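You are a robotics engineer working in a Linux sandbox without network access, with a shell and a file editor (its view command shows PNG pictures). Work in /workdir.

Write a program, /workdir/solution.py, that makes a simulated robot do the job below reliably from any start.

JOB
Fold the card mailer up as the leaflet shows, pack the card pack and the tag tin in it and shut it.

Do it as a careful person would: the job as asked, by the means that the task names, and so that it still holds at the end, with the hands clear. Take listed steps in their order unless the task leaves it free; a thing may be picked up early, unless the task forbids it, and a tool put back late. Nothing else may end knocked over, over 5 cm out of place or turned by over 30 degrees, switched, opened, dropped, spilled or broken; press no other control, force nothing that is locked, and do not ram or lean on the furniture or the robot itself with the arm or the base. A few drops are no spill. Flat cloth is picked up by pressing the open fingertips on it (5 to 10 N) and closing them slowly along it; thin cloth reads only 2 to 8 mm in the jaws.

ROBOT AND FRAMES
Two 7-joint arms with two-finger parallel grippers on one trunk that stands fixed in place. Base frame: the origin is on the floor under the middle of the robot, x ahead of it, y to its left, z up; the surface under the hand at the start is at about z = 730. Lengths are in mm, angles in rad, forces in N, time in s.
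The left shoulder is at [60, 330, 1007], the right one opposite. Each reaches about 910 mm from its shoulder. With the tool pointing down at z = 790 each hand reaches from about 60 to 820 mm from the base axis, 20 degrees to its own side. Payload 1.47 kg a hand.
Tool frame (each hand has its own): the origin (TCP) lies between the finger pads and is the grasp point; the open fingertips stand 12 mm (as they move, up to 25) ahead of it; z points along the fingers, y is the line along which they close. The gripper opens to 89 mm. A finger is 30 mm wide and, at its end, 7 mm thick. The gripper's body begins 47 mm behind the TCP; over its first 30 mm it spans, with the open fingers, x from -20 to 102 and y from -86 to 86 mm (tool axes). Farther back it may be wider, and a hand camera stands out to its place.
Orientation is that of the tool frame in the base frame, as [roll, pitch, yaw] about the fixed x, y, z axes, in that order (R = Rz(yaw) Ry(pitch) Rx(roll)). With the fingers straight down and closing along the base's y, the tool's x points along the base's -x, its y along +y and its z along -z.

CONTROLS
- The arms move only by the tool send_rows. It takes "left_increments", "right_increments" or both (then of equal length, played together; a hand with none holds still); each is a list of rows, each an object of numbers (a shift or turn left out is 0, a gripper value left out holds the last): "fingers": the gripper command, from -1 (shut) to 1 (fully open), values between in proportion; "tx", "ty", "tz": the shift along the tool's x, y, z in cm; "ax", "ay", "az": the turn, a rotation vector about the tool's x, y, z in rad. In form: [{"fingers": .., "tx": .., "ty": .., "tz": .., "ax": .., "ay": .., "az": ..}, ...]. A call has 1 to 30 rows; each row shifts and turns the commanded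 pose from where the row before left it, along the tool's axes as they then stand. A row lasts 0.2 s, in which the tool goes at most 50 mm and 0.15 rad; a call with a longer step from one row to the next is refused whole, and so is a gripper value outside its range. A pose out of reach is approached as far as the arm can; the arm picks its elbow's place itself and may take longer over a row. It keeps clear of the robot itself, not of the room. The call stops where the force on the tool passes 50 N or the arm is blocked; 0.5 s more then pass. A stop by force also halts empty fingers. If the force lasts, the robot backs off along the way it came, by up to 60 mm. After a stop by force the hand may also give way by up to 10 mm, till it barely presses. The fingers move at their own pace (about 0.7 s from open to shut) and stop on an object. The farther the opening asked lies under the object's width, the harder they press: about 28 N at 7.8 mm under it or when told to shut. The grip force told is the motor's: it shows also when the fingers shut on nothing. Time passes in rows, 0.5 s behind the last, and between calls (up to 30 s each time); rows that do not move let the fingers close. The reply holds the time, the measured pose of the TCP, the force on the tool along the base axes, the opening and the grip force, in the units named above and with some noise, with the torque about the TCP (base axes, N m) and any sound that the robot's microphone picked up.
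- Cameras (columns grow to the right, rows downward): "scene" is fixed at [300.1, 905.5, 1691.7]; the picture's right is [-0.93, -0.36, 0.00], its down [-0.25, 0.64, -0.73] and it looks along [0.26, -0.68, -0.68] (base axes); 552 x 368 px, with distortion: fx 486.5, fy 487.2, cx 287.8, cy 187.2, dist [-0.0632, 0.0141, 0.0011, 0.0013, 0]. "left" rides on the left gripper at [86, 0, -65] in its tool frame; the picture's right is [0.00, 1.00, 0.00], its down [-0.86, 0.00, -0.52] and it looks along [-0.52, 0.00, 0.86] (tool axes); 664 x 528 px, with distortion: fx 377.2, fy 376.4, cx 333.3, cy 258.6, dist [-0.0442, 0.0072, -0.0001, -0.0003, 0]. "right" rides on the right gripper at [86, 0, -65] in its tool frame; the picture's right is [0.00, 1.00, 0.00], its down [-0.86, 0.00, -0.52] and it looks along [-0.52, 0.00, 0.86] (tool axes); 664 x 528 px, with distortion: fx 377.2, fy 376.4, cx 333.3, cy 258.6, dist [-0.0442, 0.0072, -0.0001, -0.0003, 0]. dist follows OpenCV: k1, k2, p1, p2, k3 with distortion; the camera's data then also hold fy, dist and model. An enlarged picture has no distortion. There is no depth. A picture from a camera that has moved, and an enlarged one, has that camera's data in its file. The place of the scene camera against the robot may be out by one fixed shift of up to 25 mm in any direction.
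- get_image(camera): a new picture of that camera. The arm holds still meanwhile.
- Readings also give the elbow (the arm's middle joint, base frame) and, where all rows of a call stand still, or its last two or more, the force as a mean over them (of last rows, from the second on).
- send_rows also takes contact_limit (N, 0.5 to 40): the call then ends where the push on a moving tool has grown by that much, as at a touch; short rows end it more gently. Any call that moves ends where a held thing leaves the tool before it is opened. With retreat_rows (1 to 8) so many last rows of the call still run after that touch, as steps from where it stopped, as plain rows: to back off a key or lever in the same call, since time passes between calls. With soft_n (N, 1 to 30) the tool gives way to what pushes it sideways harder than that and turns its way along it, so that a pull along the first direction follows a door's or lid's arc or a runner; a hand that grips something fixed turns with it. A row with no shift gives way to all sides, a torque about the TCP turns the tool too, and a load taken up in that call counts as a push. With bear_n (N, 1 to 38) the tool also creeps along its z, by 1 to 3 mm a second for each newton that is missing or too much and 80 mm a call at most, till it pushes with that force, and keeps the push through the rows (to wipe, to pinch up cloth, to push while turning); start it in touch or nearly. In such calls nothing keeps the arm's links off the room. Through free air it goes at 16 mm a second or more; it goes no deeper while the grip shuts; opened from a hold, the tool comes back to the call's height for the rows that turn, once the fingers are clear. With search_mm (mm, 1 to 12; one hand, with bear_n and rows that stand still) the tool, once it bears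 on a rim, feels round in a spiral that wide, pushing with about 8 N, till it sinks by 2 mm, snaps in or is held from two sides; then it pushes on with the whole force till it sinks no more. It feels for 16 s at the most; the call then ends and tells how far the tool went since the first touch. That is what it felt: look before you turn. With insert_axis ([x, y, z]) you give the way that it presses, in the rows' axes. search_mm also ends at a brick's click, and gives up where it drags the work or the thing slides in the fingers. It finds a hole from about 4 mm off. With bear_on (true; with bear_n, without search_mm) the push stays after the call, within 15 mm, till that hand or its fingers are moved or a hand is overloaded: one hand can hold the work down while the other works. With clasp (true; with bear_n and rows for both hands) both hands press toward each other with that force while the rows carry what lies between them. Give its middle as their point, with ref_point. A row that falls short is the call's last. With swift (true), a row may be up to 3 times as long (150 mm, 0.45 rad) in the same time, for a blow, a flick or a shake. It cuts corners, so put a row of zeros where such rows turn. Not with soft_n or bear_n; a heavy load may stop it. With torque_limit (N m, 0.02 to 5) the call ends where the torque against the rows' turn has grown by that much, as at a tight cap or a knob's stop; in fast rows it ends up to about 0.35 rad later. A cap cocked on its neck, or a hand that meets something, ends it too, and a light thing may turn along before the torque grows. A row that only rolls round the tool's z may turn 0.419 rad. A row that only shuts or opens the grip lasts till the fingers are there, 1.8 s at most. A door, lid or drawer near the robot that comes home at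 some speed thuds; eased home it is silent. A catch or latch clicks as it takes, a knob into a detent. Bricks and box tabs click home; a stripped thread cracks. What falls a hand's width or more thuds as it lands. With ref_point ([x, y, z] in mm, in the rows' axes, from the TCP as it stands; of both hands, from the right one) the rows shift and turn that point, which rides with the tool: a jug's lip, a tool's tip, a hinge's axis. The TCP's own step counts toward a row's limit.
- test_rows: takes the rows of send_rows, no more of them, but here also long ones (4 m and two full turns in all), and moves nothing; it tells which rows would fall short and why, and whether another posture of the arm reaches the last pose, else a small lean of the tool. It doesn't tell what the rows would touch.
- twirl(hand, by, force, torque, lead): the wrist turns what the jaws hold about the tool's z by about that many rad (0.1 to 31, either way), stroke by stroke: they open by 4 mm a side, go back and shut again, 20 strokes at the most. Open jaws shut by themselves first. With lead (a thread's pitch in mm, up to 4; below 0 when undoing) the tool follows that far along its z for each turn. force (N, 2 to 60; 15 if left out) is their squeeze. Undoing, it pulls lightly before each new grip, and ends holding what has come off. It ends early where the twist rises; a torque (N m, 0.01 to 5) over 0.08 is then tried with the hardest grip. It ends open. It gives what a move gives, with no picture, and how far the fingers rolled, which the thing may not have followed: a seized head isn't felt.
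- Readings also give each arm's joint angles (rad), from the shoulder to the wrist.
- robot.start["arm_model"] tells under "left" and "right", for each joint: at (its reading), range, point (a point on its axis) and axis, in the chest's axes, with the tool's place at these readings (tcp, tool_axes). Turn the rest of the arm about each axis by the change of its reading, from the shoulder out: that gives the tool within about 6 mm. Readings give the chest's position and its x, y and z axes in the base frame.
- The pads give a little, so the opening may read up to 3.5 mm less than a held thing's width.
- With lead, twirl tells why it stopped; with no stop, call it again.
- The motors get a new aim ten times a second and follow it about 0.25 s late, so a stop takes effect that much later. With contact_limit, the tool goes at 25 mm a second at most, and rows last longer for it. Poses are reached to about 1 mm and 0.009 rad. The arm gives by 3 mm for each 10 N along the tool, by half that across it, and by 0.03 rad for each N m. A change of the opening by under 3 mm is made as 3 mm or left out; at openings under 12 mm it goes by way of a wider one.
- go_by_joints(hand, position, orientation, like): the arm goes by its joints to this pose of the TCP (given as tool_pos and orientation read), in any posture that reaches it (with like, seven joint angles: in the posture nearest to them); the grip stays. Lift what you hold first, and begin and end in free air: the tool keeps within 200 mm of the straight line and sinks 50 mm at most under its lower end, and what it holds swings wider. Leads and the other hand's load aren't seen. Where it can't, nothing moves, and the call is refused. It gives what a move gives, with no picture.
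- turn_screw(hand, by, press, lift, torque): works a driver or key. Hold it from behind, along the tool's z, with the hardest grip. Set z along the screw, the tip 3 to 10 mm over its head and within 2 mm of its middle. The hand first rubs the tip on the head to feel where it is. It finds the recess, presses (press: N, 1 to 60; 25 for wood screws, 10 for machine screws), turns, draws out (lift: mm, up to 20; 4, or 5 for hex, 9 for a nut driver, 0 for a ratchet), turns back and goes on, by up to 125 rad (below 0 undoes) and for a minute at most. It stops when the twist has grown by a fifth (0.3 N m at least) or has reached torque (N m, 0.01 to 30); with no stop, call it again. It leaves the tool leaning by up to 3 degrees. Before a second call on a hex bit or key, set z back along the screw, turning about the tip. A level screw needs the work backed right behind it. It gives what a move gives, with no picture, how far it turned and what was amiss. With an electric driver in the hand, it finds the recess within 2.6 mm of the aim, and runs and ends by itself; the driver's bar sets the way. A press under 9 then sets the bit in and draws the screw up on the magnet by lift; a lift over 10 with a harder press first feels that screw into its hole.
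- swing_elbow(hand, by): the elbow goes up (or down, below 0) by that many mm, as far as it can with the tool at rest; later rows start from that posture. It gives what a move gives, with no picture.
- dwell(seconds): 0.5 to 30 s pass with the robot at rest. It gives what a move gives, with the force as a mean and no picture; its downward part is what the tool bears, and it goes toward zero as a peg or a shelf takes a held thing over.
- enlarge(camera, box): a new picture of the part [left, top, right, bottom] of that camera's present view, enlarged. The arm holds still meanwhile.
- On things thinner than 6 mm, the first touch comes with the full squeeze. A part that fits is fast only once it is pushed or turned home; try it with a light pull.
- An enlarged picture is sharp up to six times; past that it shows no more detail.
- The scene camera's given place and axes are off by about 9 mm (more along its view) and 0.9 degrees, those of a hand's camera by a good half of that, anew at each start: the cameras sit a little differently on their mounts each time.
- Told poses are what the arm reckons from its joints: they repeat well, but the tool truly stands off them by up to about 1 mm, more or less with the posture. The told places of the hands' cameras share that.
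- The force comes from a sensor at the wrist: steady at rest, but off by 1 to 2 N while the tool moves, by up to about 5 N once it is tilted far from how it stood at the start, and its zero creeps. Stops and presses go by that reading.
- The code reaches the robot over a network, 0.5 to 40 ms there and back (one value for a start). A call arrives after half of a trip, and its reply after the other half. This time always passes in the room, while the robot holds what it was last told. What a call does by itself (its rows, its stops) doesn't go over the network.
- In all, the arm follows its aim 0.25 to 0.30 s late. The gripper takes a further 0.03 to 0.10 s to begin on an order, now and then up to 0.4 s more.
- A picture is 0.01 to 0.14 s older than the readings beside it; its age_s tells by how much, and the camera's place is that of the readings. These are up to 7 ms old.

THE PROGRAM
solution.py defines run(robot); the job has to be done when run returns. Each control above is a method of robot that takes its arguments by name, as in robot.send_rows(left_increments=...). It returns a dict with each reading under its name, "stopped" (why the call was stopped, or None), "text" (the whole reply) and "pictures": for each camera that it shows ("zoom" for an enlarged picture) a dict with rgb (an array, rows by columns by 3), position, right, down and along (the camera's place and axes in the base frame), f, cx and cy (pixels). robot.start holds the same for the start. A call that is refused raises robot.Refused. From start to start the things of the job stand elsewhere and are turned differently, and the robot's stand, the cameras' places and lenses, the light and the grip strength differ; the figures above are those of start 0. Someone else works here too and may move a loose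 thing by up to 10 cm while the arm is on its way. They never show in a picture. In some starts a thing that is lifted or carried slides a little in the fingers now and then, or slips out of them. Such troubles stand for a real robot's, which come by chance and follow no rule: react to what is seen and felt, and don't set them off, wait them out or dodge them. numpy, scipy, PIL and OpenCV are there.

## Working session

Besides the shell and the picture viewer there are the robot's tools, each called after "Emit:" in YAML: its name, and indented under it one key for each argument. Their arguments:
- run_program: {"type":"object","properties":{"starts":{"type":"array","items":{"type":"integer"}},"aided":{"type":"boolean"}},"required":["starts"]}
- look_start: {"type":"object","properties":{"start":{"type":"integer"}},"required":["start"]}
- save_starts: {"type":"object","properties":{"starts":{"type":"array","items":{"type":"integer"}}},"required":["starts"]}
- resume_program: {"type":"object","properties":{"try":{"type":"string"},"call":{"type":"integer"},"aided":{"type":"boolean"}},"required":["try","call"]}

Start 0 reads:
clock: 0.0
left_tool_pos: [426.6, 178.4, 1036.0]
left_orientation: [-3.141, 0.0, -3.142]
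left_ft_force: [0.0, 0.0, 0.0]
left_torque: [0.0, 0.0, 0.0]
left_opening: 88.8
left_gripper_force: 0.0
left_joint angles: [1.241, -0.386, -0.719, 2.121, -0.258, 1.326, -2.519]
left_elbow: [68.9, 411.2, 1292.9]
right_tool_pos: [437.0, -152.9, 1044.0]
right_orientation: [3.14, 0.0, 3.142]
right_ft_force: [0.0, 0.0, 0.0]
right_torque: [0.0, 0.0, 0.0]
right_opening: 88.8
right_gripper_force: 0.1
right_joint angles: [1.452, -0.356, -0.867, 2.039, -0.276, 1.347, -2.463]
right_elbow: [92.1, -404.8, 1293.0]
chest position: [-0.1, -0.1, 1007.2]
chest axes: [[1.0, 0.0004, 0.0], [-0.0004, 1.0, 0.0], [0.0, 0.0, 1.0]]
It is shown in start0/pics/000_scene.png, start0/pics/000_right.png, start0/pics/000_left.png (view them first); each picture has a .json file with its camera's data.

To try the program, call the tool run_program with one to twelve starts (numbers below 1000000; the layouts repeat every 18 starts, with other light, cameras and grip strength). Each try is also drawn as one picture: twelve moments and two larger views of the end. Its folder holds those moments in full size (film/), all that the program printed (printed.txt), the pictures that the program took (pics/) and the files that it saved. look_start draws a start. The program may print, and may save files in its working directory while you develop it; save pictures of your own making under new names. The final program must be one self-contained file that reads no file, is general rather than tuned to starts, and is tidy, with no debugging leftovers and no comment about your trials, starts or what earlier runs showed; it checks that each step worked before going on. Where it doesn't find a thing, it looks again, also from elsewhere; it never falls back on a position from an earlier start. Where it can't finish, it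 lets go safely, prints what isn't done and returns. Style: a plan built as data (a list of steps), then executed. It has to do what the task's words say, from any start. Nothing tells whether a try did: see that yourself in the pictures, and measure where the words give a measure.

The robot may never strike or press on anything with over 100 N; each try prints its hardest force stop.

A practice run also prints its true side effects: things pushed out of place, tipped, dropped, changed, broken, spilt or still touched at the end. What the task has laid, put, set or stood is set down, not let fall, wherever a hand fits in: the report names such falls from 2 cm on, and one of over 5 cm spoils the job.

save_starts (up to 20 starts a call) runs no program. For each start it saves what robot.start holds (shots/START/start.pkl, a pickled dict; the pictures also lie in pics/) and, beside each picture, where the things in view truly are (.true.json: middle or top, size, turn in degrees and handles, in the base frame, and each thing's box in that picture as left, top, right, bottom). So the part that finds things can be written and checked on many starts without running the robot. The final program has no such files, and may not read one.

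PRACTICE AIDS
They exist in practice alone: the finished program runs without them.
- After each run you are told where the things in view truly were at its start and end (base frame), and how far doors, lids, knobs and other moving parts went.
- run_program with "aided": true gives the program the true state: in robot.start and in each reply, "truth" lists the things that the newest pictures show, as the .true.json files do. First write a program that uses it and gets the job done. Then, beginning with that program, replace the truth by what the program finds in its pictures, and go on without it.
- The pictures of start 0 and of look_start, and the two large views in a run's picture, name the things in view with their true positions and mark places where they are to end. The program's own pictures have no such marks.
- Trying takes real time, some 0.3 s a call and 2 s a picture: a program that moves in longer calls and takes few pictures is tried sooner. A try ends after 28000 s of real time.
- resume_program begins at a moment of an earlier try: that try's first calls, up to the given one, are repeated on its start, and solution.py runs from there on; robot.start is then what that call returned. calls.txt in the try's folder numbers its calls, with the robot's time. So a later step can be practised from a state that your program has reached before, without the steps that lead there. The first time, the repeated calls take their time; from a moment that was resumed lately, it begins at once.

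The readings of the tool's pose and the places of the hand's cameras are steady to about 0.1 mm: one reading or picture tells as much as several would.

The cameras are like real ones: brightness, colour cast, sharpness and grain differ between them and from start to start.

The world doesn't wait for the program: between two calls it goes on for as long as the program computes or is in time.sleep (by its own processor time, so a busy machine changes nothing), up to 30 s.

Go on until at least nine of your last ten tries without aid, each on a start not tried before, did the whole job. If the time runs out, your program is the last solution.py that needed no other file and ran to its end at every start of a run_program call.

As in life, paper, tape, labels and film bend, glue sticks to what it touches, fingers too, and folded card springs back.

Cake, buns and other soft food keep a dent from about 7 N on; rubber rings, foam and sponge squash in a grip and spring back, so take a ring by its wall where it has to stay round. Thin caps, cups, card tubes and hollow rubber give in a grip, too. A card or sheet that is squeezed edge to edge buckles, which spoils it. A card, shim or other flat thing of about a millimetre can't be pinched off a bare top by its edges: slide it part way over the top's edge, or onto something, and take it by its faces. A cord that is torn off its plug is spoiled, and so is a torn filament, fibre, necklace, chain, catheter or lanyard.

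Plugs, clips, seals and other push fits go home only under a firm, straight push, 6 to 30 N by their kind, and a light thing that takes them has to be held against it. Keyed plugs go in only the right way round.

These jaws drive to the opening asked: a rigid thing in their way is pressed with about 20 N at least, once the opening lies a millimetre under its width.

```bash
cd /workdir && ls -laR . | head -50 && cat start0/pics/*.json && nproc && free -g
```

```text
.:
total 16
drwxr-xr-x  4 agent agent 4096 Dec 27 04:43 .
drwxr-xr-x 22 root  root  4096 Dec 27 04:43 ..
drwxr-xr-x  2 agent agent 4096 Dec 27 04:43 pics
drwxr-xr-x  3 agent agent 4096 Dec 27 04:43 start0

./pics:
total 8
drwxr-xr-x 2 agent agent 4096 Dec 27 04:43 .
drwxr-xr-x 4 agent agent 4096 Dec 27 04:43 ..

./start0:
total 12
drwxr-xr-x 3 agent agent 4096 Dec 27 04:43 .
drwxr-xr-x 4 agent agent 4096 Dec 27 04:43 ..
drwxr-xr-x 2 agent agent 4096 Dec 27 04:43 pics

./start0/pics:
total 1284
drwxr-xr-x 2 agent agent   4096 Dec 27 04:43 .
drwxr-xr-x 3 agent agent   4096 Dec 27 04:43 ..
-rw-r--r-- 1 agent agent    271 Jan  1  1970 000_left.json
-rw-r--r-- 1 agent agent 414506 Jan  1  1970 000_left.png
-rw-r--r-- 1 agent agent    275 Jan  1  1970 000_right.json
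-rw-r--r-- 1 agent agent 524338 Jan  1  1970 000_right.png
-rw-r--r-- 1 agent agent    274 Jan  1  1970 000_scene.json
-rw-r--r-- 1 agent agent 344504 Jan  1  1970 000_scene.png
{"position": [340.3, 179.0, 1100.8], "right": [-0.0007, 1.0, 0.0001], "down": [0.8566, 0.0005, 0.516], "along": [0.516, 0.0004, -0.8566], "f": 377.2, "cx": 333.3, "cy": 258.6, "fy": 376.4, "dist": [-0.0442, 0.0072, -0.0001, -0.0003, 0], "model": "radial", "age_s": 0.044}{"position": [349.9, -153.6, 1107.6], "right": [-0.0001, 1.0, 0.0016], "down": [0.8559, -0.0007, 0.5171], "along": [0.5171, 0.0014, -0.8559], "f": 377.2, "cx": 333.3, "cy": 258.6, "fy": 376.4, "dist": [-0.0442, 0.0072, -0.0001, -0.0003, 0], "model": "radial", "age_s": 0.044}{"position": [300.1, 905.5, 1691.7], "right": [-0.9333, -0.3591, 0.0], "down": [-0.2452, 0.6374, -0.7304], "along": [0.2623, -0.6817, -0.683], "f": 486.5, "cx": 287.8, "cy": 187.2, "fy": 487.2, "dist": [-0.0632, 0.0141, 0.0011, 0.0013, 0], "model": "radial", "age_s": 0.033}2
               total        used        free      shared  buff/cache   available
Mem:               3           0           3           0           0           3
Swap:              0           0           0
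```

View /workdir/start0/pics/000_scene.png

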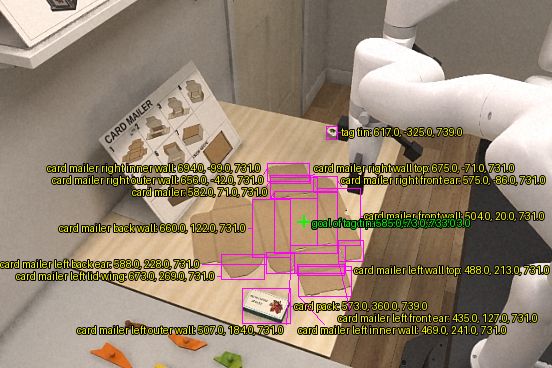

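View /workdir/start0/pics/000_right.png

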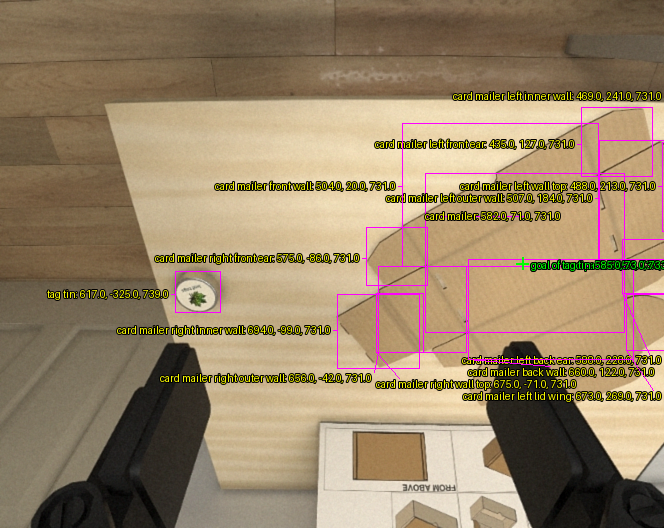

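View /workdir/start0/pics/000_left.png

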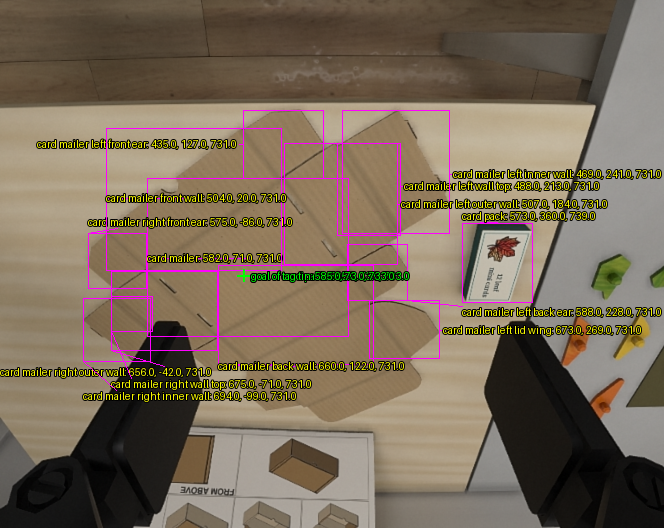

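Emit:
save_starts:
  starts: [0,1,2,3,4,5,6,7,8,9,10,11,12,13,14,15,16,17]

```text
shots/0: start.pkl, pics/000_scene.true.json, pics/000_right.true.json, pics/000_left.true.json
shots/1: start.pkl, pics/000_scene.true.json, pics/000_right.true.json, pics/000_left.true.json
shots/2: start.pkl, pics/000_scene.true.json, pics/000_right.true.json, pics/000_left.true.json
shots/3: start.pkl, pics/000_scene.true.json, pics/000_right.true.json, pics/000_left.true.json
shots/4: start.pkl, pics/000_scene.true.json, pics/000_right.true.json, pics/000_left.true.json
shots/5: start.pkl, pics/000_scene.true.json, pics/000_right.true.json, pics/000_left.true.json
shots/6: start.pkl, pics/000_scene.true.json, pics/000_right.true.json, pics/000_left.true.json
shots/7: start.pkl, pics/000_scene.true.json, pics/000_right.true.json, pics/000_left.true.json
shots/8: start.pkl, pics/000_scene.true.json, pics/000_right.true.json, pics/000_left.true.json
shots/9: start.pkl, pics/000_scene.true.json, pics/000_right.true.json, pics/000_left.true.json
shots/10: start.pkl, pics/000_scene.true.json, pics/000_right.true.json, pics/000_left.true.json
shots/11: start.pkl, pics/000_scene.true.json, pics/000_right.true.json, pics/000_left.true.json
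shots/12: start.pkl, pics/000_scene.true.json, pics/000_right.true.json, pics/000_left.true.json
shots/13: start.pkl, pics/000_scene.true.json, pics/000_right.true.json, pics/000_left.true.json
shots/14: start.pkl, pics/000_scene.true.json, pics/000_right.true.json, pics/000_left.true.json
shots/15: start.pkl, pics/000_scene.true.json, pics/000_right.true.json, pics/000_left.true.json
shots/16: start.pkl, pics/000_scene.true.json, pics/000_right.true.json, pics/000_left.true.json
shots/17: start.pkl, pics/000_scene.true.json, pics/000_right.true.json, pics/000_left.true.json
```

```bash
cd /workdir && ls -R shots/0 && python3 -c "
import json,pickle
for c in ['scene','left','right']:
    print(c); 
    d=json.load(open(f'shots/0/pics/000_{c}.true.json'))
    for t in (d if isinstance(d,list) else [d]): print(t)
s=pickle.load(open('shots/0/start.pkl','rb'))
for k,v in s.items():
    if k!='pictures': print(k, v)
print({k:(v.shape if hasattr(v,'shape') else v) for k,v in s['pictures']['left'].items()})
"; python3 -V; pip list 2>/dev/null
```

```text
shots/0:
pics
start.pkl

shots/0/pics:
000_left.json
000_left.png
000_left.true.json
000_right.json
000_right.png
000_right.true.json
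000_scene.json
000_scene.png
000_scene.true.json
scene
{'time_s': 0.0, 'things': [{'name': 'card mailer', 'centre': [582.0, 71.0, 731.0], 'size': [206.0, 123.0, 3.0], 'yaw': -57.0, 'tilt': 0, 'foot_top_z': [730.0, 733.0], 'box': [274, 191, 337, 253]}, {'name': 'card pack', 'centre': [573.0, 360.0, 739.0], 'size': [96.0, 54.0, 18.0], 'yaw': 0.0, 'tilt': 0, 'foot_top_z': [730.0, 748.0], 'box': [242, 288, 290, 323]}, {'name': 'card mailer inside', 'top': [585.0, 73.0, 733.0], 'size': [162.0, 96.0], 'yaw': -57.0}, {'name': 'tag tin', 'centre': [617.0, -325.0, 739.0], 'size': [52.0, 52.0, 18.0], 'yaw': -72.0, 'tilt': 0, 'foot_top_z': [730.0, 748.0], 'box': [326, 126, 337, 139]}, {'name': 'card mailer left front ear', 'centre': [435.0, 127.0, 731.0], 'handles': [[426.0, 147.0, 731.0]], 'moves': 'turns', 'axis': [0.83, 0.55, 0.0], 'pivot': [449.0, 103.0, 731.0], 'now': -0.0, 'shut_open': [90.0, 0.0], 'box': [338, 240, 363, 261]}, {'name': 'card mailer left wall top', 'centre': [488.0, 213.0, 731.0], 'moves': 'turns', 'axis': [0.83, 0.55, 0.0], 'pivot': [490.0, 210.0, 731.0], 'now': 0.0, 'shut_open': [90.0, 0.0], 'box': [297, 264, 344, 275]}, {'name': 'card mailer left inner wall', 'centre': [469.0, 241.0, 731.0], 'handles': [[457.0, 261.0, 731.0]], 'moves': 'turns', 'axis': [0.83, 0.55, 0.0], 'pivot': [486.0, 215.0, 731.0], 'now': 0.0, 'shut_open': [90.0, 0.0], 'box': [298, 266, 351, 296]}, {'name': 'card mailer left outer wall', 'centre': [507.0, 184.0, 731.0], 'moves': 'turns', 'axis': [0.83, 0.55, 0.0], 'pivot': [525.0, 157.0, 731.0], 'now': 0.0, 'shut_open': [90.0, 0.0], 'box': [290, 245, 345, 273]}, {'name': 'card mailer left back ear', 'centre': [588.0, 228.0, 731.0], 'handles': [[573.0, 244.0, 731.0]], 'moves': 'turns', 'axis': [0.83, 0.55, 0.0], 'pivot': [605.0, 206.0,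 731.0], 'now': 0.0, 'shut_open': [90.0, 0.0], 'box': [266, 252, 294, 273]}, {'name': 'card mailer right front ear', 'centre': [575.0, -86.0, 731.0], 'handles': [[591.0, -102.0, 731.0]], 'moves': 'turns', 'axis': [-0.83, -0.55, 0.0], 'pivot': [559.0, -64.0, 731.0], 'now': -0.0, 'shut_open': [90.0, 0.0], 'box': [313, 176, 337, 192]}, {'name': 'card mailer front wall', 'centre': [504.0, 20.0, 731.0], 'moves': 'turns', 'axis': [-0.55, 0.83, 0.0], 'pivot': [530.0, 37.0, 731.0], 'now': 0.0, 'shut_open': [90.0, 0.0], 'box': [317, 188, 360, 245]}, {'name': 'card mailer back wall', 'centre': [660.0, 122.0, 731.0], 'moves': 'turns', 'axis': [0.55, -0.83, 0.0], 'pivot': [633.0, 105.0, 731.0], 'now': -0.0, 'shut_open': [90.0, 0.0], 'box': [252, 199, 290, 257]}, {'name': 'card mailer right outer wall', 'centre': [656.0, -42.0, 731.0], 'moves': 'turns', 'axis': [-0.83, -0.55, 0.0], 'pivot': [639.0, -15.0, 731.0], 'now': 0.0, 'shut_open': [90.0, 0.0], 'box': [270, 177, 317, 198]}, {'name': 'card mailer right wall top', 'centre': [675.0, -71.0, 731.0], 'moves': 'turns', 'axis': [-0.83, -0.55, 0.0], 'pivot': [673.0, -68.0, 731.0], 'now': 0.0, 'shut_open': [90.0, 0.0], 'box': [270, 175, 310, 183]}, {'name': 'card mailer left lid wing', 'centre': [673.0, 269.0, 731.0], 'handles': [[671.0, 295.0, 731.0]], 'moves': 'turns', 'axis': [0.83, 0.55, 0.0], 'pivot': [684.0, 248.0, 731.0], 'now': 0.0, 'shut_open': [90.0, 0.0], 'box': [221, 254, 264, 279]}, {'name': 'card mailer right inner wall', 'centre': [694.0, -99.0, 731.0], 'handles': [[707.0, -119.0, 731.0]], 'moves': 'turns', 'axis': [-0.83, -0.55, 0.0], 'pivot': [677.0, -74.0, 731.0], 'now': 0.0, 'shut_open': [90.0, 0.0], 'box': [267, 163, 309, 181]}]}
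left
{'time_s': 0.0, 'things': [{'name': 'card mailer', 'centre': [582.0, 71.0, 731.0], 'size': [206.0, 123.0, 3.0], 'yaw': -57.0, 'tilt': 0, 'foot_top_z': [730.0, 733.0], 'box': [147, 178, 348, 336]}, {'name': 'card pack', 'centre': [573.0, 360.0, 739.0], 'size': [96.0, 54.0, 18.0], 'yaw': 0.0, 'tilt': 0, 'foot_top_z': [730.0, 748.0], 'box': [462, 223, 532, 302]}, {'name': 'card mailer inside', 'top': [585.0, 73.0, 733.0], 'size': [162.0, 96.0], 'yaw': -57.0}, {'name': 'tag tin', 'centre': [617.0, -325.0, 739.0], 'size': [52.0, 52.0, 18.0], 'yaw': -72.0, 'tilt': 0, 'foot_top_z': [730.0, 748.0]}, {'name': 'card mailer left front ear', 'centre': [435.0, 127.0, 731.0], 'handles': [[426.0, 147.0, 731.0]], 'moves': 'turns', 'axis': [0.83, 0.55, 0.0], 'pivot': [449.0, 103.0, 731.0], 'now': -0.0, 'shut_open': [90.0, 0.0], 'box': [243, 110, 323, 178]}, {'name': 'card mailer left wall top', 'centre': [488.0, 213.0, 731.0], 'moves': 'turns', 'axis': [0.83, 0.55, 0.0], 'pivot': [490.0, 210.0, 731.0], 'now': 0.0, 'shut_open': [90.0, 0.0], 'box': [337, 143, 400, 235]}, {'name': 'card mailer left inner wall', 'centre': [469.0, 241.0, 731.0], 'handles': [[457.0, 261.0, 731.0]], 'moves': 'turns', 'axis': [0.83, 0.55, 0.0], 'pivot': [486.0, 215.0, 731.0], 'now': 0.0, 'shut_open': [90.0, 0.0], 'box': [342, 110, 449, 233]}, {'name': 'card mailer left outer wall', 'centre': [507.0, 184.0, 731.0], 'moves': 'turns', 'axis': [0.83, 0.55, 0.0], 'pivot': [525.0, 157.0, 731.0], 'now': 0.0, 'shut_open': [90.0, 0.0], 'box': [284, 143, 397, 264]}, {'name': 'card mailer left back ear', 'centre': [588.0, 228.0, 731.0], 'handles': [[573.0, 244.0, 731.0]], 'moves': 'turns', 'axis': [0.83, 0.55, 0.0], 'pivot': [605.0, 206.0, 731.0], 'now': 0.0, 'shut_open': [90.0, 0.0], 'box': [347, 244, 407, 300]}, {'name':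 'card mailer right front ear', 'centre': [575.0, -86.0, 731.0], 'handles': [[591.0, -102.0, 731.0]], 'moves': 'turns', 'axis': [-0.83, -0.55, 0.0], 'pivot': [559.0, -64.0, 731.0], 'now': -0.0, 'shut_open': [90.0, 0.0], 'box': [88, 233, 146, 288]}, {'name': 'card mailer front wall', 'centre': [504.0, 20.0, 731.0], 'moves': 'turns', 'axis': [-0.55, 0.83, 0.0], 'pivot': [530.0, 37.0, 731.0], 'now': 0.0, 'shut_open': [90.0, 0.0], 'box': [106, 128, 281, 270]}, {'name': 'card mailer back wall', 'centre': [660.0, 122.0, 731.0], 'moves': 'turns', 'axis': [0.55, -0.83, 0.0], 'pivot': [633.0, 105.0, 731.0], 'now': -0.0, 'shut_open': [90.0, 0.0], 'box': [218, 265, 373, 364]}, {'name': 'card mailer right outer wall', 'centre': [656.0, -42.0, 731.0], 'moves': 'turns', 'axis': [-0.83, -0.55, 0.0], 'pivot': [639.0, -15.0, 731.0], 'now': 0.0, 'shut_open': [90.0, 0.0], 'box': [111, 271, 217, 350]}, {'name': 'card mailer right wall top', 'centre': [675.0, -71.0, 731.0], 'moves': 'turns', 'axis': [-0.83, -0.55, 0.0], 'pivot': [673.0, -68.0, 731.0], 'now': 0.0, 'shut_open': [90.0, 0.0], 'box': [111, 296, 152, 331]}, {'name': 'card mailer left lid wing', 'centre': [673.0, 269.0, 731.0], 'handles': [[671.0, 295.0, 731.0]], 'moves': 'turns', 'axis': [0.83, 0.55, 0.0], 'pivot': [684.0, 248.0, 731.0], 'now': 0.0, 'shut_open': [90.0, 0.0], 'box': [369, 300, 439, 358]}, {'name': 'card mailer right inner wall', 'centre': [694.0, -99.0, 731.0], 'handles': [[707.0, -119.0, 731.0]], 'moves': 'turns', 'axis': [-0.83, -0.55, 0.0], 'pivot': [677.0, -74.0, 731.0], 'now': 0.0, 'shut_open': [90.0, 0.0], 'box': [83, 298, 150, 361]}]}
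right
{'time_s': 0.0, 'things': [{'name': 'card mailer', 'centre': [582.0, 71.0, 731.0], 'size': [206.0, 123.0, 3.0], 'yaw': -57.0, 'tilt': 0, 'foot_top_z': [730.0, 733.0], 'box': [425, 173, 624, 332]}, {'name': 'card pack', 'centre': [573.0, 360.0, 739.0], 'size': [96.0, 54.0, 18.0], 'yaw': 0.0, 'tilt': 0, 'foot_top_z': [730.0, 748.0]}, {'name': 'card mailer inside', 'top': [585.0, 73.0, 733.0], 'size': [162.0, 96.0], 'yaw': -57.0}, {'name': 'tag tin', 'centre': [617.0, -325.0, 739.0], 'size': [52.0, 52.0, 18.0], 'yaw': -72.0, 'tilt': 0, 'foot_top_z': [730.0, 748.0], 'box': [175, 271, 220, 312]}, {'name': 'card mailer left front ear', 'centre': [435.0, 127.0, 731.0], 'handles': [[426.0, 147.0, 731.0]], 'moves': 'turns', 'axis': [0.83, 0.55, 0.0], 'pivot': [449.0, 103.0, 731.0], 'now': -0.0, 'shut_open': [90.0, 0.0], 'box': [581, 107, 652, 176]}, {'name': 'card mailer left wall top', 'centre': [488.0, 213.0, 731.0], 'moves': 'turns', 'axis': [0.83, 0.55, 0.0], 'pivot': [490.0, 210.0, 731.0], 'now': 0.0, 'shut_open': [90.0, 0.0], 'box': [662, 142, 684, 231]}, {'name': 'card mailer left inner wall', 'centre': [469.0, 241.0, 731.0], 'handles': [[457.0, 261.0, 731.0]], 'moves': 'turns', 'axis': [0.83, 0.55, 0.0], 'pivot': [486.0, 215.0, 731.0], 'now': 0.0, 'shut_open': [90.0, 0.0], 'box': [667, 133, 684, 221]}, {'name': 'card mailer left outer wall', 'centre': [507.0, 184.0, 731.0], 'moves': 'turns', 'axis': [0.83, 0.55, 0.0], 'pivot': [525.0, 157.0, 731.0], 'now': 0.0, 'shut_open': [90.0, 0.0], 'box': [599, 140, 680, 259]}, {'name': 'card mailer left back ear', 'centre': [588.0, 228.0, 731.0], 'handles': [[573.0, 244.0, 731.0]], 'moves': 'turns', 'axis': [0.83, 0.55, 0.0], 'pivot': [605.0, 206.0, 731.0], 'now': 0.0, 'shut_open': [90.0, 0.0], 'box': [622, 239, 677, 293]}, {'name':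 'card mailer right front ear', 'centre': [575.0, -86.0, 731.0], 'handles': [[591.0, -102.0, 731.0]], 'moves': 'turns', 'axis': [-0.83, -0.55, 0.0], 'pivot': [559.0, -64.0, 731.0], 'now': -0.0, 'shut_open': [90.0, 0.0], 'box': [366, 227, 427, 285]}, {'name': 'card mailer front wall', 'centre': [504.0, 20.0, 731.0], 'moves': 'turns', 'axis': [-0.55, 0.83, 0.0], 'pivot': [530.0, 37.0, 731.0], 'now': 0.0, 'shut_open': [90.0, 0.0], 'box': [402, 123, 598, 266]}, {'name': 'card mailer back wall', 'centre': [660.0, 122.0, 731.0], 'moves': 'turns', 'axis': [0.55, -0.83, 0.0], 'pivot': [633.0, 105.0, 731.0], 'now': -0.0, 'shut_open': [90.0, 0.0], 'box': [468, 259, 633, 359]}, {'name': 'card mailer right outer wall', 'centre': [656.0, -42.0, 731.0], 'moves': 'turns', 'axis': [-0.83, -0.55, 0.0], 'pivot': [639.0, -15.0, 731.0], 'now': 0.0, 'shut_open': [90.0, 0.0], 'box': [378, 266, 466, 352]}, {'name': 'card mailer right wall top', 'centre': [675.0, -71.0, 731.0], 'moves': 'turns', 'axis': [-0.83, -0.55, 0.0], 'pivot': [673.0, -68.0, 731.0], 'now': 0.0, 'shut_open': [90.0, 0.0], 'box': [376, 293, 423, 352]}, {'name': 'card mailer left lid wing', 'centre': [673.0, 269.0, 731.0], 'handles': [[671.0, 295.0, 731.0]], 'moves': 'turns', 'axis': [0.83, 0.55, 0.0], 'pivot': [684.0, 248.0, 731.0], 'now': 0.0, 'shut_open': [90.0, 0.0], 'box': [626, 294, 680, 350]}, {'name': 'card mailer right inner wall', 'centre': [694.0, -99.0, 731.0], 'handles': [[707.0, -119.0, 731.0]], 'moves': 'turns', 'axis': [-0.83, -0.55, 0.0], 'pivot': [677.0, -74.0, 731.0], 'now': 0.0, 'shut_open': [90.0, 0.0], 'box': [337, 294, 419, 368]}]}
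stopped None
text clock: 0.0
left_tool_pos: [426.6, 178.4, 1036.0]
left_orientation: [-3.141, 0.0, -3.142]
left_ft_force: [0.0, 0.0, 0.0]
left_torque: [0.0, 0.0, 0.0]
left_opening: 88.8
left_gripper_force: 0.0
left_joint angles: [1.241, -0.386, -0.719, 2.121, -0.258, 1.326, -2.519]
left_elbow: [68.9, 411.2, 1292.9]
right_tool_pos: [437.0, -152.9, 1044.0]
right_orientation: [3.14, 0.0, 3.142]
right_ft_force: [0.0, 0.0, 0.0]
right_torque: [0.0, 0.0, 0.0]
right_opening: 88.8
right_gripper_force: 0.1
right_joint angles: [1.452, -0.356, -0.867, 2.039, -0.276, 1.347, -2.463]
right_elbow: [92.1, -404.8, 1293.0]
chest position: [-0.1, -0.1, 1007.2]
chest axes: [[1.0, 0.0004, 0.0], [-0.0004, 1.0, 0.0], [0.0, 0.0, 1.0]]
clock 0.0
left_tool_pos [426.6, 178.4, 1036.0]
left_orientation [-3.141, 0.0, -3.142]
left_ft_force [0.0, 0.0, 0.0]
left_torque [0.0, 0.0, 0.0]
left_opening 88.8
left_gripper_force 0.0
left_joint angles [1.241, -0.386, -0.719, 2.121, -0.258, 1.326, -2.519]
left_elbow [68.9, 411.2, 1292.9]
right_tool_pos [437.0, -152.9, 1044.0]
right_orientation [3.14, 0.0, 3.142]
right_ft_force [0.0, 0.0, 0.0]
right_torque [0.0, 0.0, 0.0]
right_opening 88.8
right_gripper_force 0.1
right_joint angles [1.452, -0.356, -0.867, 2.039, -0.276, 1.347, -2.463]
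right_elbow [92.1, -404.8, 1293.0]
chest position [-0.1, -0.1, 1007.2]
chest axes [[1.0, 0.0004, 0.0], [-0.0004, 1.0, 0.0], [0.0, 0.0, 1.0]]
arm_model {'left': {'at': [1.24041, -0.38624, -0.71942, 2.12075, -0.25831, 1.32593, -2.51851], 'range': [[-3.05433, 3.05433], [-2.02458, 2.05949], [-3.05433, 3.05433], [-0.05236, 3.15905], [-3.05433, 3.05433], [-1.65806, 3.10669], [-3.05433, 3.05433]], 'point': [[60.0, 330.0, 0.0], [60.0, 330.0, 0.0], [24.2, 434.4, 271.4], [68.8, 411.0, 286.3], [365.0, 222.7, 275.9], [365.0, 222.7, 275.9], [426.7, 178.4, 178.9]], 'axis': [[0.0, 0.0, -1.0], [0.9459, 0.3244, 0.0], [0.1222, -0.3563, -0.9264], [0.5135, 0.8214, -0.2482], [-0.788, 0.5659, 0.2426], [0.5832, 0.8123, -0.0004], [0.0004, 0.0002, 1.0]], 'slides': [False, False, False, False, False, False, False], 'tcp': [426.6, 178.3, 29.1], 'tool_axes': [[-1.0, -0.0004, 0.0004], [-0.0004, 1.0, -0.0002], [-0.0004, -0.0002, -1.0]]}, 'right': {'at': [1.45229, -0.35622, -0.86778, 2.03785, -0.27576, 1.34687, -2.46249], 'range': [[-3.05433, 3.05433], [-2.02458, 2.05949], [-3.05433, 3.05433], [-0.05236, 3.15905], [-3.05433, 3.05433], [-1.65806, 3.10669], [-3.05433, 3.05433]], 'point': [[60.0, -330.0, 0.0], [60.0, -330.0, 0.0], [47.9, -431.5, 274.6], [91.4, -404.6, 286.4], [377.5, -200.9, 283.6], [377.5, -200.9, 283.6], [436.7, -153.1, 186.7]], 'axis': [[0.0, 0.0, 1.0], [-0.993, 0.1183, 0.0], [-0.0413, -0.3464, 0.9372], [-0.5574, 0.7864, 0.2661], [0.759, 0.6126, -0.2206], [-0.628, 0.7782, 0.0005], [0.0008, 0.0013, -1.0]], 'slides': [False, False, False, False, False, False, False], 'tcp': [436.8, -152.9, 36.9], 'tool_axes': [[-1.0, 0.0001, -0.0008], [0.0001, 1.0, 0.0013], [0.0008, 0.0013, -1.0]]}}
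{'position': (3,), 'right': (3,), 'down': (3,), 'along': (3,), 'f': 377.2, 'cx': 333.3, 'cy': 258.6, 'fy': 376.4, 'dist': (5,), 'model': 'radial', 'age_s': 0.044, 'rgb': (528, 664, 3)}
Python 3.13.15
```

```bash
cd /workdir && python3 -c "
import json,pickle,numpy as np,cv2
for i in range(18):
    seen={}
    for c in ['scene','left','right']:
        d=json.load(open(f'shots/{i}/pics/000_{c}.true.json'))
        for t in d['things']: seen[t['name']]=t
    s=pickle.load(open(f'shots/{i}/start.pkl','rb'))
    print(i, s['left_tool_pos'], s['right_tool_pos'], s['chest position'])
    for k,t in seen.items():
        if 'moves' not in t: print('   ',k, t.get('centre',t.get('top')), t['size'], t['yaw'])
ims=[]
for i in range(18):
    s=pickle.load(open(f'shots/{i}/start.pkl','rb'))
    ims.append(s['pictures']['scene']['rgb'])
print([im.shape for im in ims])
ims=[cv2.resize(im,(552,368)) for im in ims]
for k in range(2):
  cv2.imwrite(f'/tmp/sc{k}.png',np.vstack([np.hstack(ims[9*k+3*r:9*k+3*r+3]) for r in range(3)])[:,:,::-1])
"; python3 -c "
import importlib
for m in ['numpy','scipy','cv2','PIL','mujoco','matplotlib','skimage','torch']:
    try: print(m, importlib.import_module(m).__version__)
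    except Exception as e: print(m,'no')
"
```

```text
0 [426.6, 178.4, 1036.0] [437.0, -152.9, 1044.0] [-0.1, -0.1, 1007.2]
    card mailer [582.0, 71.0, 731.0] [206.0, 123.0, 3.0] -57.0
    card pack [573.0, 360.0, 739.0] [96.0, 54.0, 18.0] 0.0
    card mailer inside [585.0, 73.0, 733.0] [162.0, 96.0] -57.0
    tag tin [617.0, -325.0, 739.0] [52.0, 52.0, 18.0] -72.0
1 [419.8, 194.6, 1054.5] [427.6, -177.7, 1052.5] [0.0, 0.1, 1007.1]
    card mailer [551.0, -29.0, 731.0] [206.0, 123.0, 3.0] -117.0
    card pack [575.0, 329.0, 739.0] [96.0, 54.0, 18.0] -158.0
    card mailer inside [554.0, -30.0, 733.0] [162.0, 96.0] -117.0
    tag tin [618.0, -317.0, 739.0] [52.0, 52.0, 18.0] -65.0
2 [419.6, 195.3, 1058.9] [440.6, -141.7, 1025.2] [-0.0, -0.0, 1006.8]
    card mailer [453.0, 27.0, 731.0] [206.0, 123.0, 3.0] -59.0
    card pack [524.0, 372.0, 739.0] [96.0, 54.0, 18.0] -141.0
    card mailer inside [456.0, 30.0, 733.0] [162.0, 96.0] -59.0
    tag tin [546.0, -242.0, 739.0] [52.0, 52.0, 18.0] -80.0
3 [404.4, 225.3, 1031.5] [485.0, -102.3, 1044.1] [0.0, 0.0, 1006.9]
    card mailer [460.0, 53.0, 731.0] [206.0, 123.0, 3.0] -94.0
    card pack [536.0, 424.0, 739.0] [96.0, 54.0, 18.0] -73.0
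    card mailer inside [464.0, 53.0, 733.0] [162.0, 96.0] -94.0
    tag tin [560.0, -211.0, 739.0] [52.0, 52.0, 18.0] -87.0
4 [439.1, 235.8, 1060.5] [449.4, -109.9, 1033.7] [-0.0, 0.1, 1006.8]
    card mailer [463.0, 53.0, 731.0] [206.0, 123.0, 3.0] -93.0
    card pack [545.0, 360.0, 739.0] [96.0, 54.0, 18.0] -151.0
    card mailer inside [467.0, 52.0, 733.0] [162.0, 96.0] -93.0
    tag tin [565.0, -277.0, 739.0] [52.0, 52.0, 18.0] -70.0
5 [523.0, 746.7, 972.7] [570.2, -299.6, 993.0] [0.0, 0.1, 1007.0]
    card mailer [555.0, -3.0, 731.0] [206.0, 123.0, 3.0] -101.0
    card pack [596.0, 290.0, 739.0] [96.0, 54.0, 18.0] 56.0
    card mailer inside [559.0, -4.0, 733.0] [162.0, 96.0] -101.0
    tag tin [632.0, -329.0, 739.0] [52.0, 52.0, 18.0] -86.0
    leaf frame [710.0, 708.0, 736.0] [193.0, 239.0, 7.0] -90.0
    large silicone mat [710.0, 710.0, 731.0] [250.0, 270.0, 2.0] -90.0
    leaf pane [596.0, 458.0, 739.0] [64.0, 36.0, 19.0] 0.0
6 [385.3, 257.6, 1073.1] [380.1, -94.0, 1071.7] [0.0, -0.1, 1007.2]
    card mailer [398.0, 33.0, 731.0] [206.0, 123.0, 3.0] -108.0
    card pack [469.0, 413.0, 739.0] [96.0, 54.0, 18.0] 10.0
    card mailer inside [402.0, 32.0, 733.0] [162.0, 96.0] -108.0
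    tag tin [519.0, -233.0, 739.0] [52.0, 52.0, 18.0] -112.0
7 [499.3, 428.9, 1046.1] [449.0, -112.6, 1008.5] [-0.1, 0.0, 1007.0]
    card mailer [446.0, 111.0, 731.0] [206.0, 123.0, 3.0] -119.0
    card pack [486.0, 425.0, 739.0] [96.0, 54.0, 18.0] -139.0
    card mailer inside [449.0, 109.0, 733.0] [162.0, 96.0] -119.0
    tag tin [549.0, -181.0, 739.0] [52.0, 52.0, 18.0] -90.0
    leaf pane [496.0, 608.0, 739.0] [64.0, 36.0, 19.0] 0.0
8 [443.8, 130.0, 1039.9] [406.1, -221.6, 1071.0] [0.1, -0.1, 1007.0]
    card mailer [482.0, -89.0, 731.0] [206.0, 123.0, 3.0] -60.0
    card pack [531.0, 279.0, 739.0] [96.0, 54.0, 18.0] -155.0
    card mailer inside [486.0, -87.0, 733.0] [162.0, 96.0] -60.0
    tag tin [502.0, -366.0, 739.0] [52.0, 52.0, 18.0] -100.0
9 [462.3, 248.3, 985.0] [451.8, -100.1, 993.6] [0.2, 0.1, 1007.1]
    card mailer [544.0, 113.0, 731.0] [206.0, 123.0, 3.0] -58.0
    card pack [585.0, 413.0, 739.0] [96.0, 54.0, 18.0] -159.0
    card mailer inside [548.0, 115.0, 733.0] [162.0, 96.0] -58.0
    tag tin [632.0, -201.0, 739.0] [52.0, 52.0, 18.0] -91.0
10 [516.9, 115.4, 966.6] [427.0, -178.2, 1022.8] [0.0, -0.1, 1007.0]
    card mailer [539.0, -70.0, 731.0] [206.0, 123.0, 3.0] 31.0
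    card pack [564.0, 295.0, 739.0] [96.0, 54.0, 18.0] 13.0
    card mailer inside [537.0, -66.0, 733.0] [162.0, 96.0] 31.0
    tag tin [530.0, -338.0, 739.0] [52.0, 52.0, 18.0] -90.0
11 [342.7, 613.5, 984.8] [424.0, -186.5, 1043.4] [-0.1, 0.1, 1007.1]
    card mailer [559.0, 27.0, 731.0] [206.0, 123.0, 3.0] -119.0
    card pack [648.0, 336.0, 739.0] [96.0, 54.0, 18.0] 117.0
    card mailer inside [562.0, 25.0, 733.0] [162.0, 96.0] -119.0
    tag tin [599.0, -310.0, 739.0] [52.0, 52.0, 18.0] -108.0
    leaf pane [695.0, 575.0, 739.0] [65.0, 55.0, 19.0] 38.0
12 [458.2, 658.4, 1008.6] [413.2, -208.0, 1032.8] [0.1, 0.1, 1007.1]
    card mailer [573.0, -30.0, 731.0] [206.0, 123.0, 3.0] -81.0
    card pack [652.0, 276.0, 739.0] [96.0, 54.0, 18.0] 18.0
    card mailer inside [577.0, -30.0, 733.0] [162.0, 96.0] -81.0
    tag tin [661.0, -371.0, 739.0] [52.0, 52.0, 18.0] -88.0
    leaf pane [701.0, 447.0, 739.0] [68.0, 65.0, 19.0] 144.0
    leaf frame [709.0, 709.0, 736.0] [193.0, 239.0, 7.0] -90.0
    large silicone mat [710.0, 710.0, 731.0] [250.0, 270.0, 2.0] -90.0
13 [555.0, 333.7, 995.6] [442.6, -136.6, 1027.1] [-0.1, -0.0, 1007.1]
    card mailer [449.0, 48.0, 731.0] [206.0, 123.0, 3.0] -62.0
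    card pack [518.0, 355.0, 739.0] [96.0, 54.0, 18.0] -13.0
    card mailer inside [453.0, 50.0, 733.0] [162.0, 96.0] -62.0
    tag tin [513.0, -232.0, 739.0] [52.0, 52.0, 18.0] -79.0
    leaf pane [552.0, 546.0, 739.0] [68.0, 65.0, 19.0] 144.0
14 [440.8, 302.2, 985.8] [446.9, -120.4, 1008.8] [0.0, 0.0, 1007.0]
    card mailer [578.0, 150.0, 731.0] [206.0, 123.0, 3.0] -58.0
    card pack [586.0, 396.0, 739.0] [96.0, 54.0, 18.0] -93.0
    card mailer inside [582.0, 152.0, 733.0] [162.0, 96.0] -58.0
    tag tin [619.0, -247.0, 739.0] [52.0, 52.0, 18.0] -65.0
15 [476.4, 285.1, 997.0] [470.6, -643.1, 1018.4] [-0.2, -0.2, 1007.1]
    card mailer [555.0, 54.0, 731.0] [206.0, 123.0, 3.0] -58.0
    card pack [637.0, 398.0, 739.0] [96.0, 54.0, 18.0] -82.0
    card mailer inside [559.0, 56.0, 733.0] [162.0, 96.0] -58.0
    tag tin [627.0, -274.0, 739.0] [52.0, 52.0, 18.0] -80.0
    leaf pane [701.0, 547.0, 739.0] [68.0, 65.0, 19.0] 144.0
16 [448.6, 290.3, 1027.4] [478.8, -631.7, 984.4] [0.1, 0.0, 1007.0]
    card mailer [482.0, 66.0, 731.0] [206.0, 123.0, 3.0] -96.0
    card pack [598.0, 388.0, 739.0] [96.0, 54.0, 18.0] -116.0
    card mailer inside [486.0, 66.0, 733.0] [162.0, 96.0] -96.0
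    tag tin [616.0, -249.0, 739.0] [52.0, 52.0, 18.0] -62.0
    leaf pane [652.0, 546.0, 739.0] [68.0, 65.0, 19.0] 144.0
17 [394.9, 241.7, 1071.8] [379.7, -96.0, 1072.3] [0.0, -0.1, 1007.1]
    card mailer [483.0, 50.0, 731.0] [206.0, 123.0, 3.0] -108.0
    card pack [532.0, 350.0, 739.0] [96.0, 54.0, 18.0] -105.0
    card mailer inside [487.0, 49.0, 733.0] [162.0, 96.0] -108.0
    tag tin [583.0, -319.0, 739.0] [52.0, 52.0, 18.0] -69.0
[(368, 552, 3), (368, 552, 3), (368, 552, 3), (368, 552, 3), (368, 552, 3), (368, 552, 3), (368, 552, 3), (368, 552, 3), (368, 552, 3), (368, 552, 3), (368, 552, 3), (368, 552, 3), (368, 552, 3), (368, 552, 3), (368, 552, 3), (368, 552, 3), (368, 552, 3), (368, 552, 3)]
numpy 2.3.5
scipy 1.16.1
cv2 4.12.0
PIL 12.3.0
mujoco 3.10.0
matplotlib no
skimage no
torch no
```

View /tmp/sc0.png

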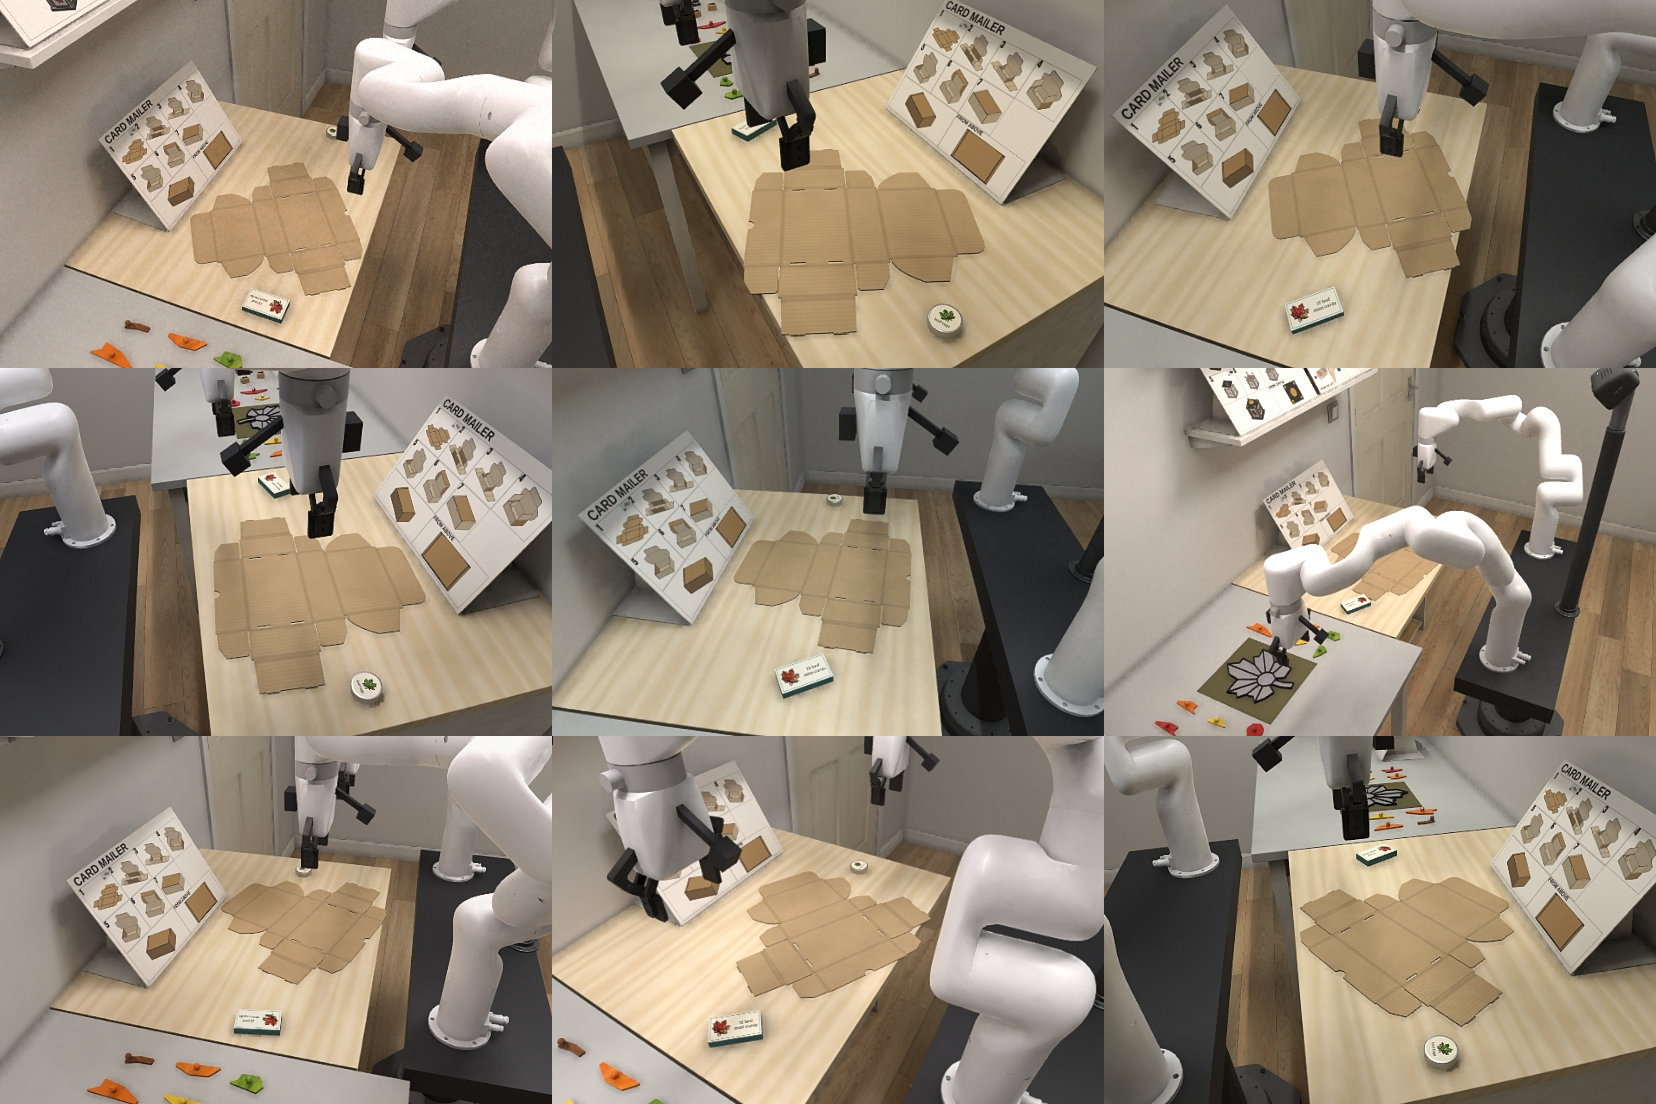

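View /tmp/sc1.png

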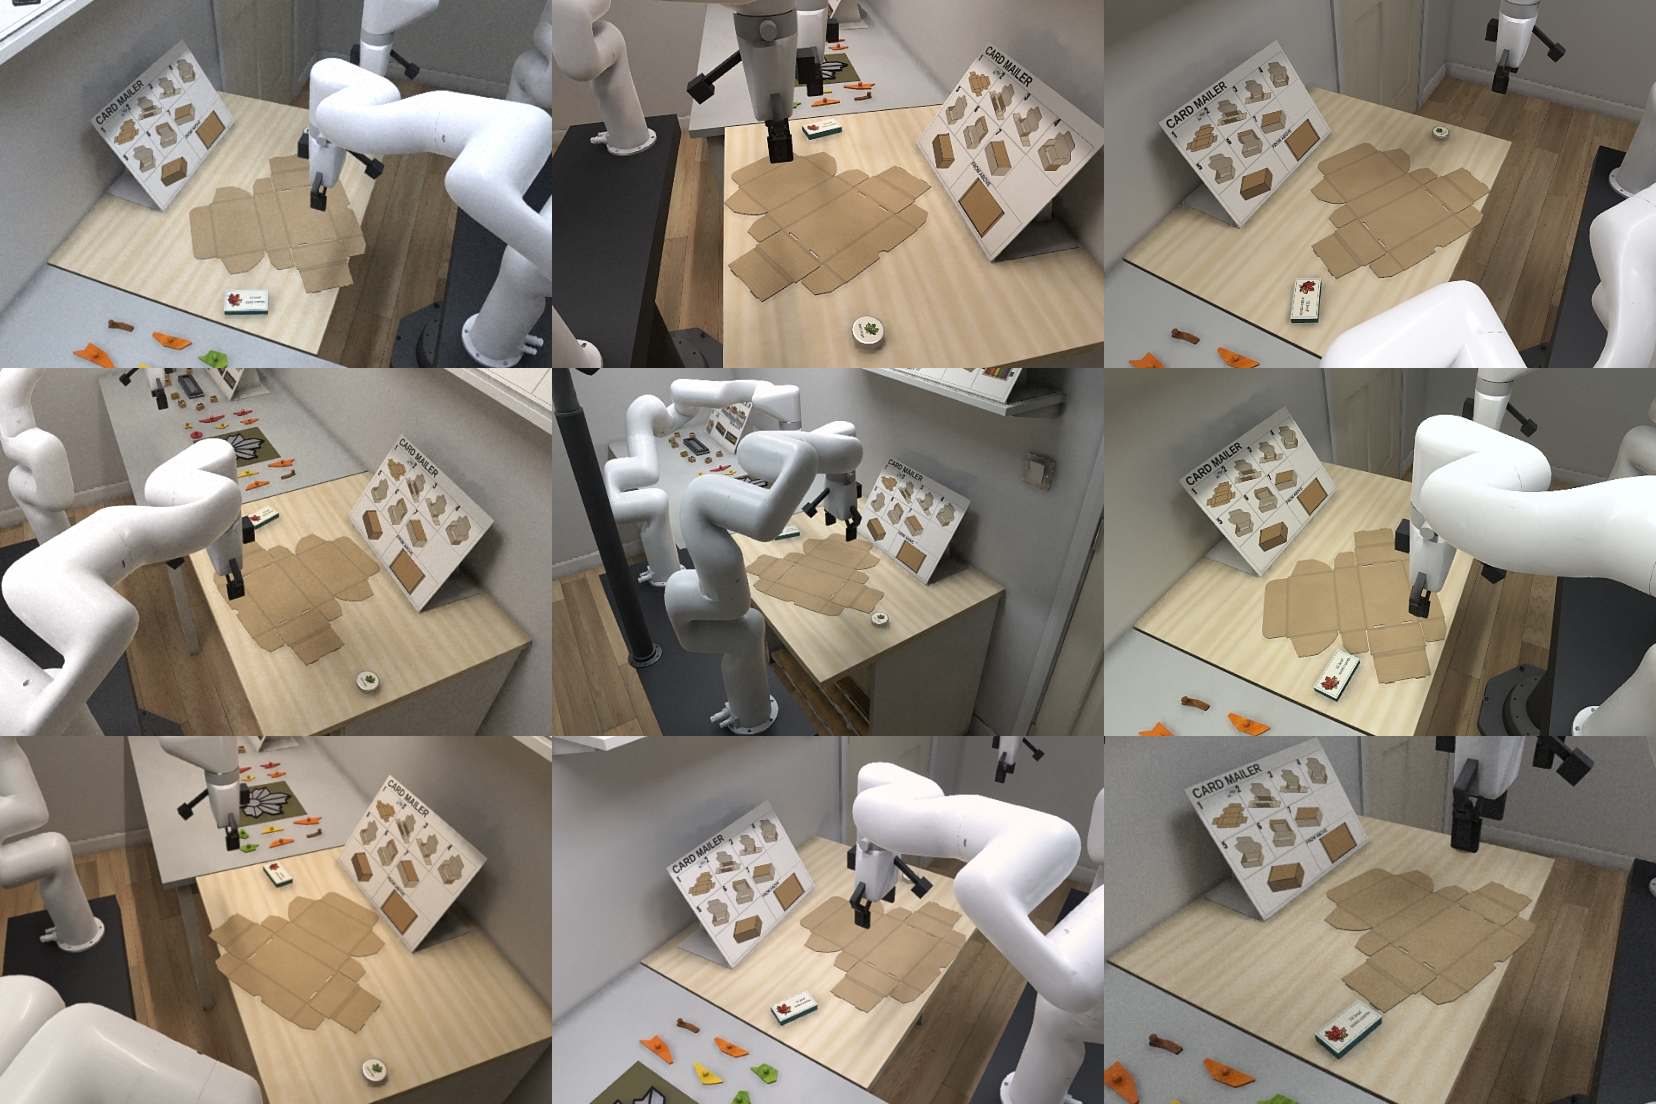

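```bash
cd /workdir && cat > solution.py <<'EOF'
import numpy as np, cv2
def run(robot):
    def sv(n,r,k='zoom'):
        cv2.imwrite(n+'.png', r['pictures'][k]['rgb'][:,:,::-1])
        print(n, {a:(b if a!='rgb' else b.shape) for a,b in r['pictures'][k].items()})
    r=robot.enlarge(camera='scene', box=[330,0,550,210]); sv('leaf',r)
    r=robot.enlarge(camera='scene', box=[360,10,460,90]); sv('leaf1',r)
    r=robot.enlarge(camera='scene', box=[440,40,545,125]); sv('leaf2',r)
    r=robot.enlarge(camera='scene', box=[340,50,440,135]); sv('leaf3',r)
    r=robot.enlarge(camera='scene', box=[390,70,490,190]); sv('leaf4',r)
    r=robot.enlarge(camera='scene', box=[100,0,330,180]); sv('grip',r)
    r=robot.enlarge(camera='scene', box=[180,130,450,350]); sv('blank',r)
    print(r['text'])
    r=robot.get_image(camera='left'); sv('l',r,'left')
    print(r['text'])
    print(r.get('truth'))
    print([a for a in dir(robot) if not a.startswith('_')])
EOF
```

```text
(no output)
```

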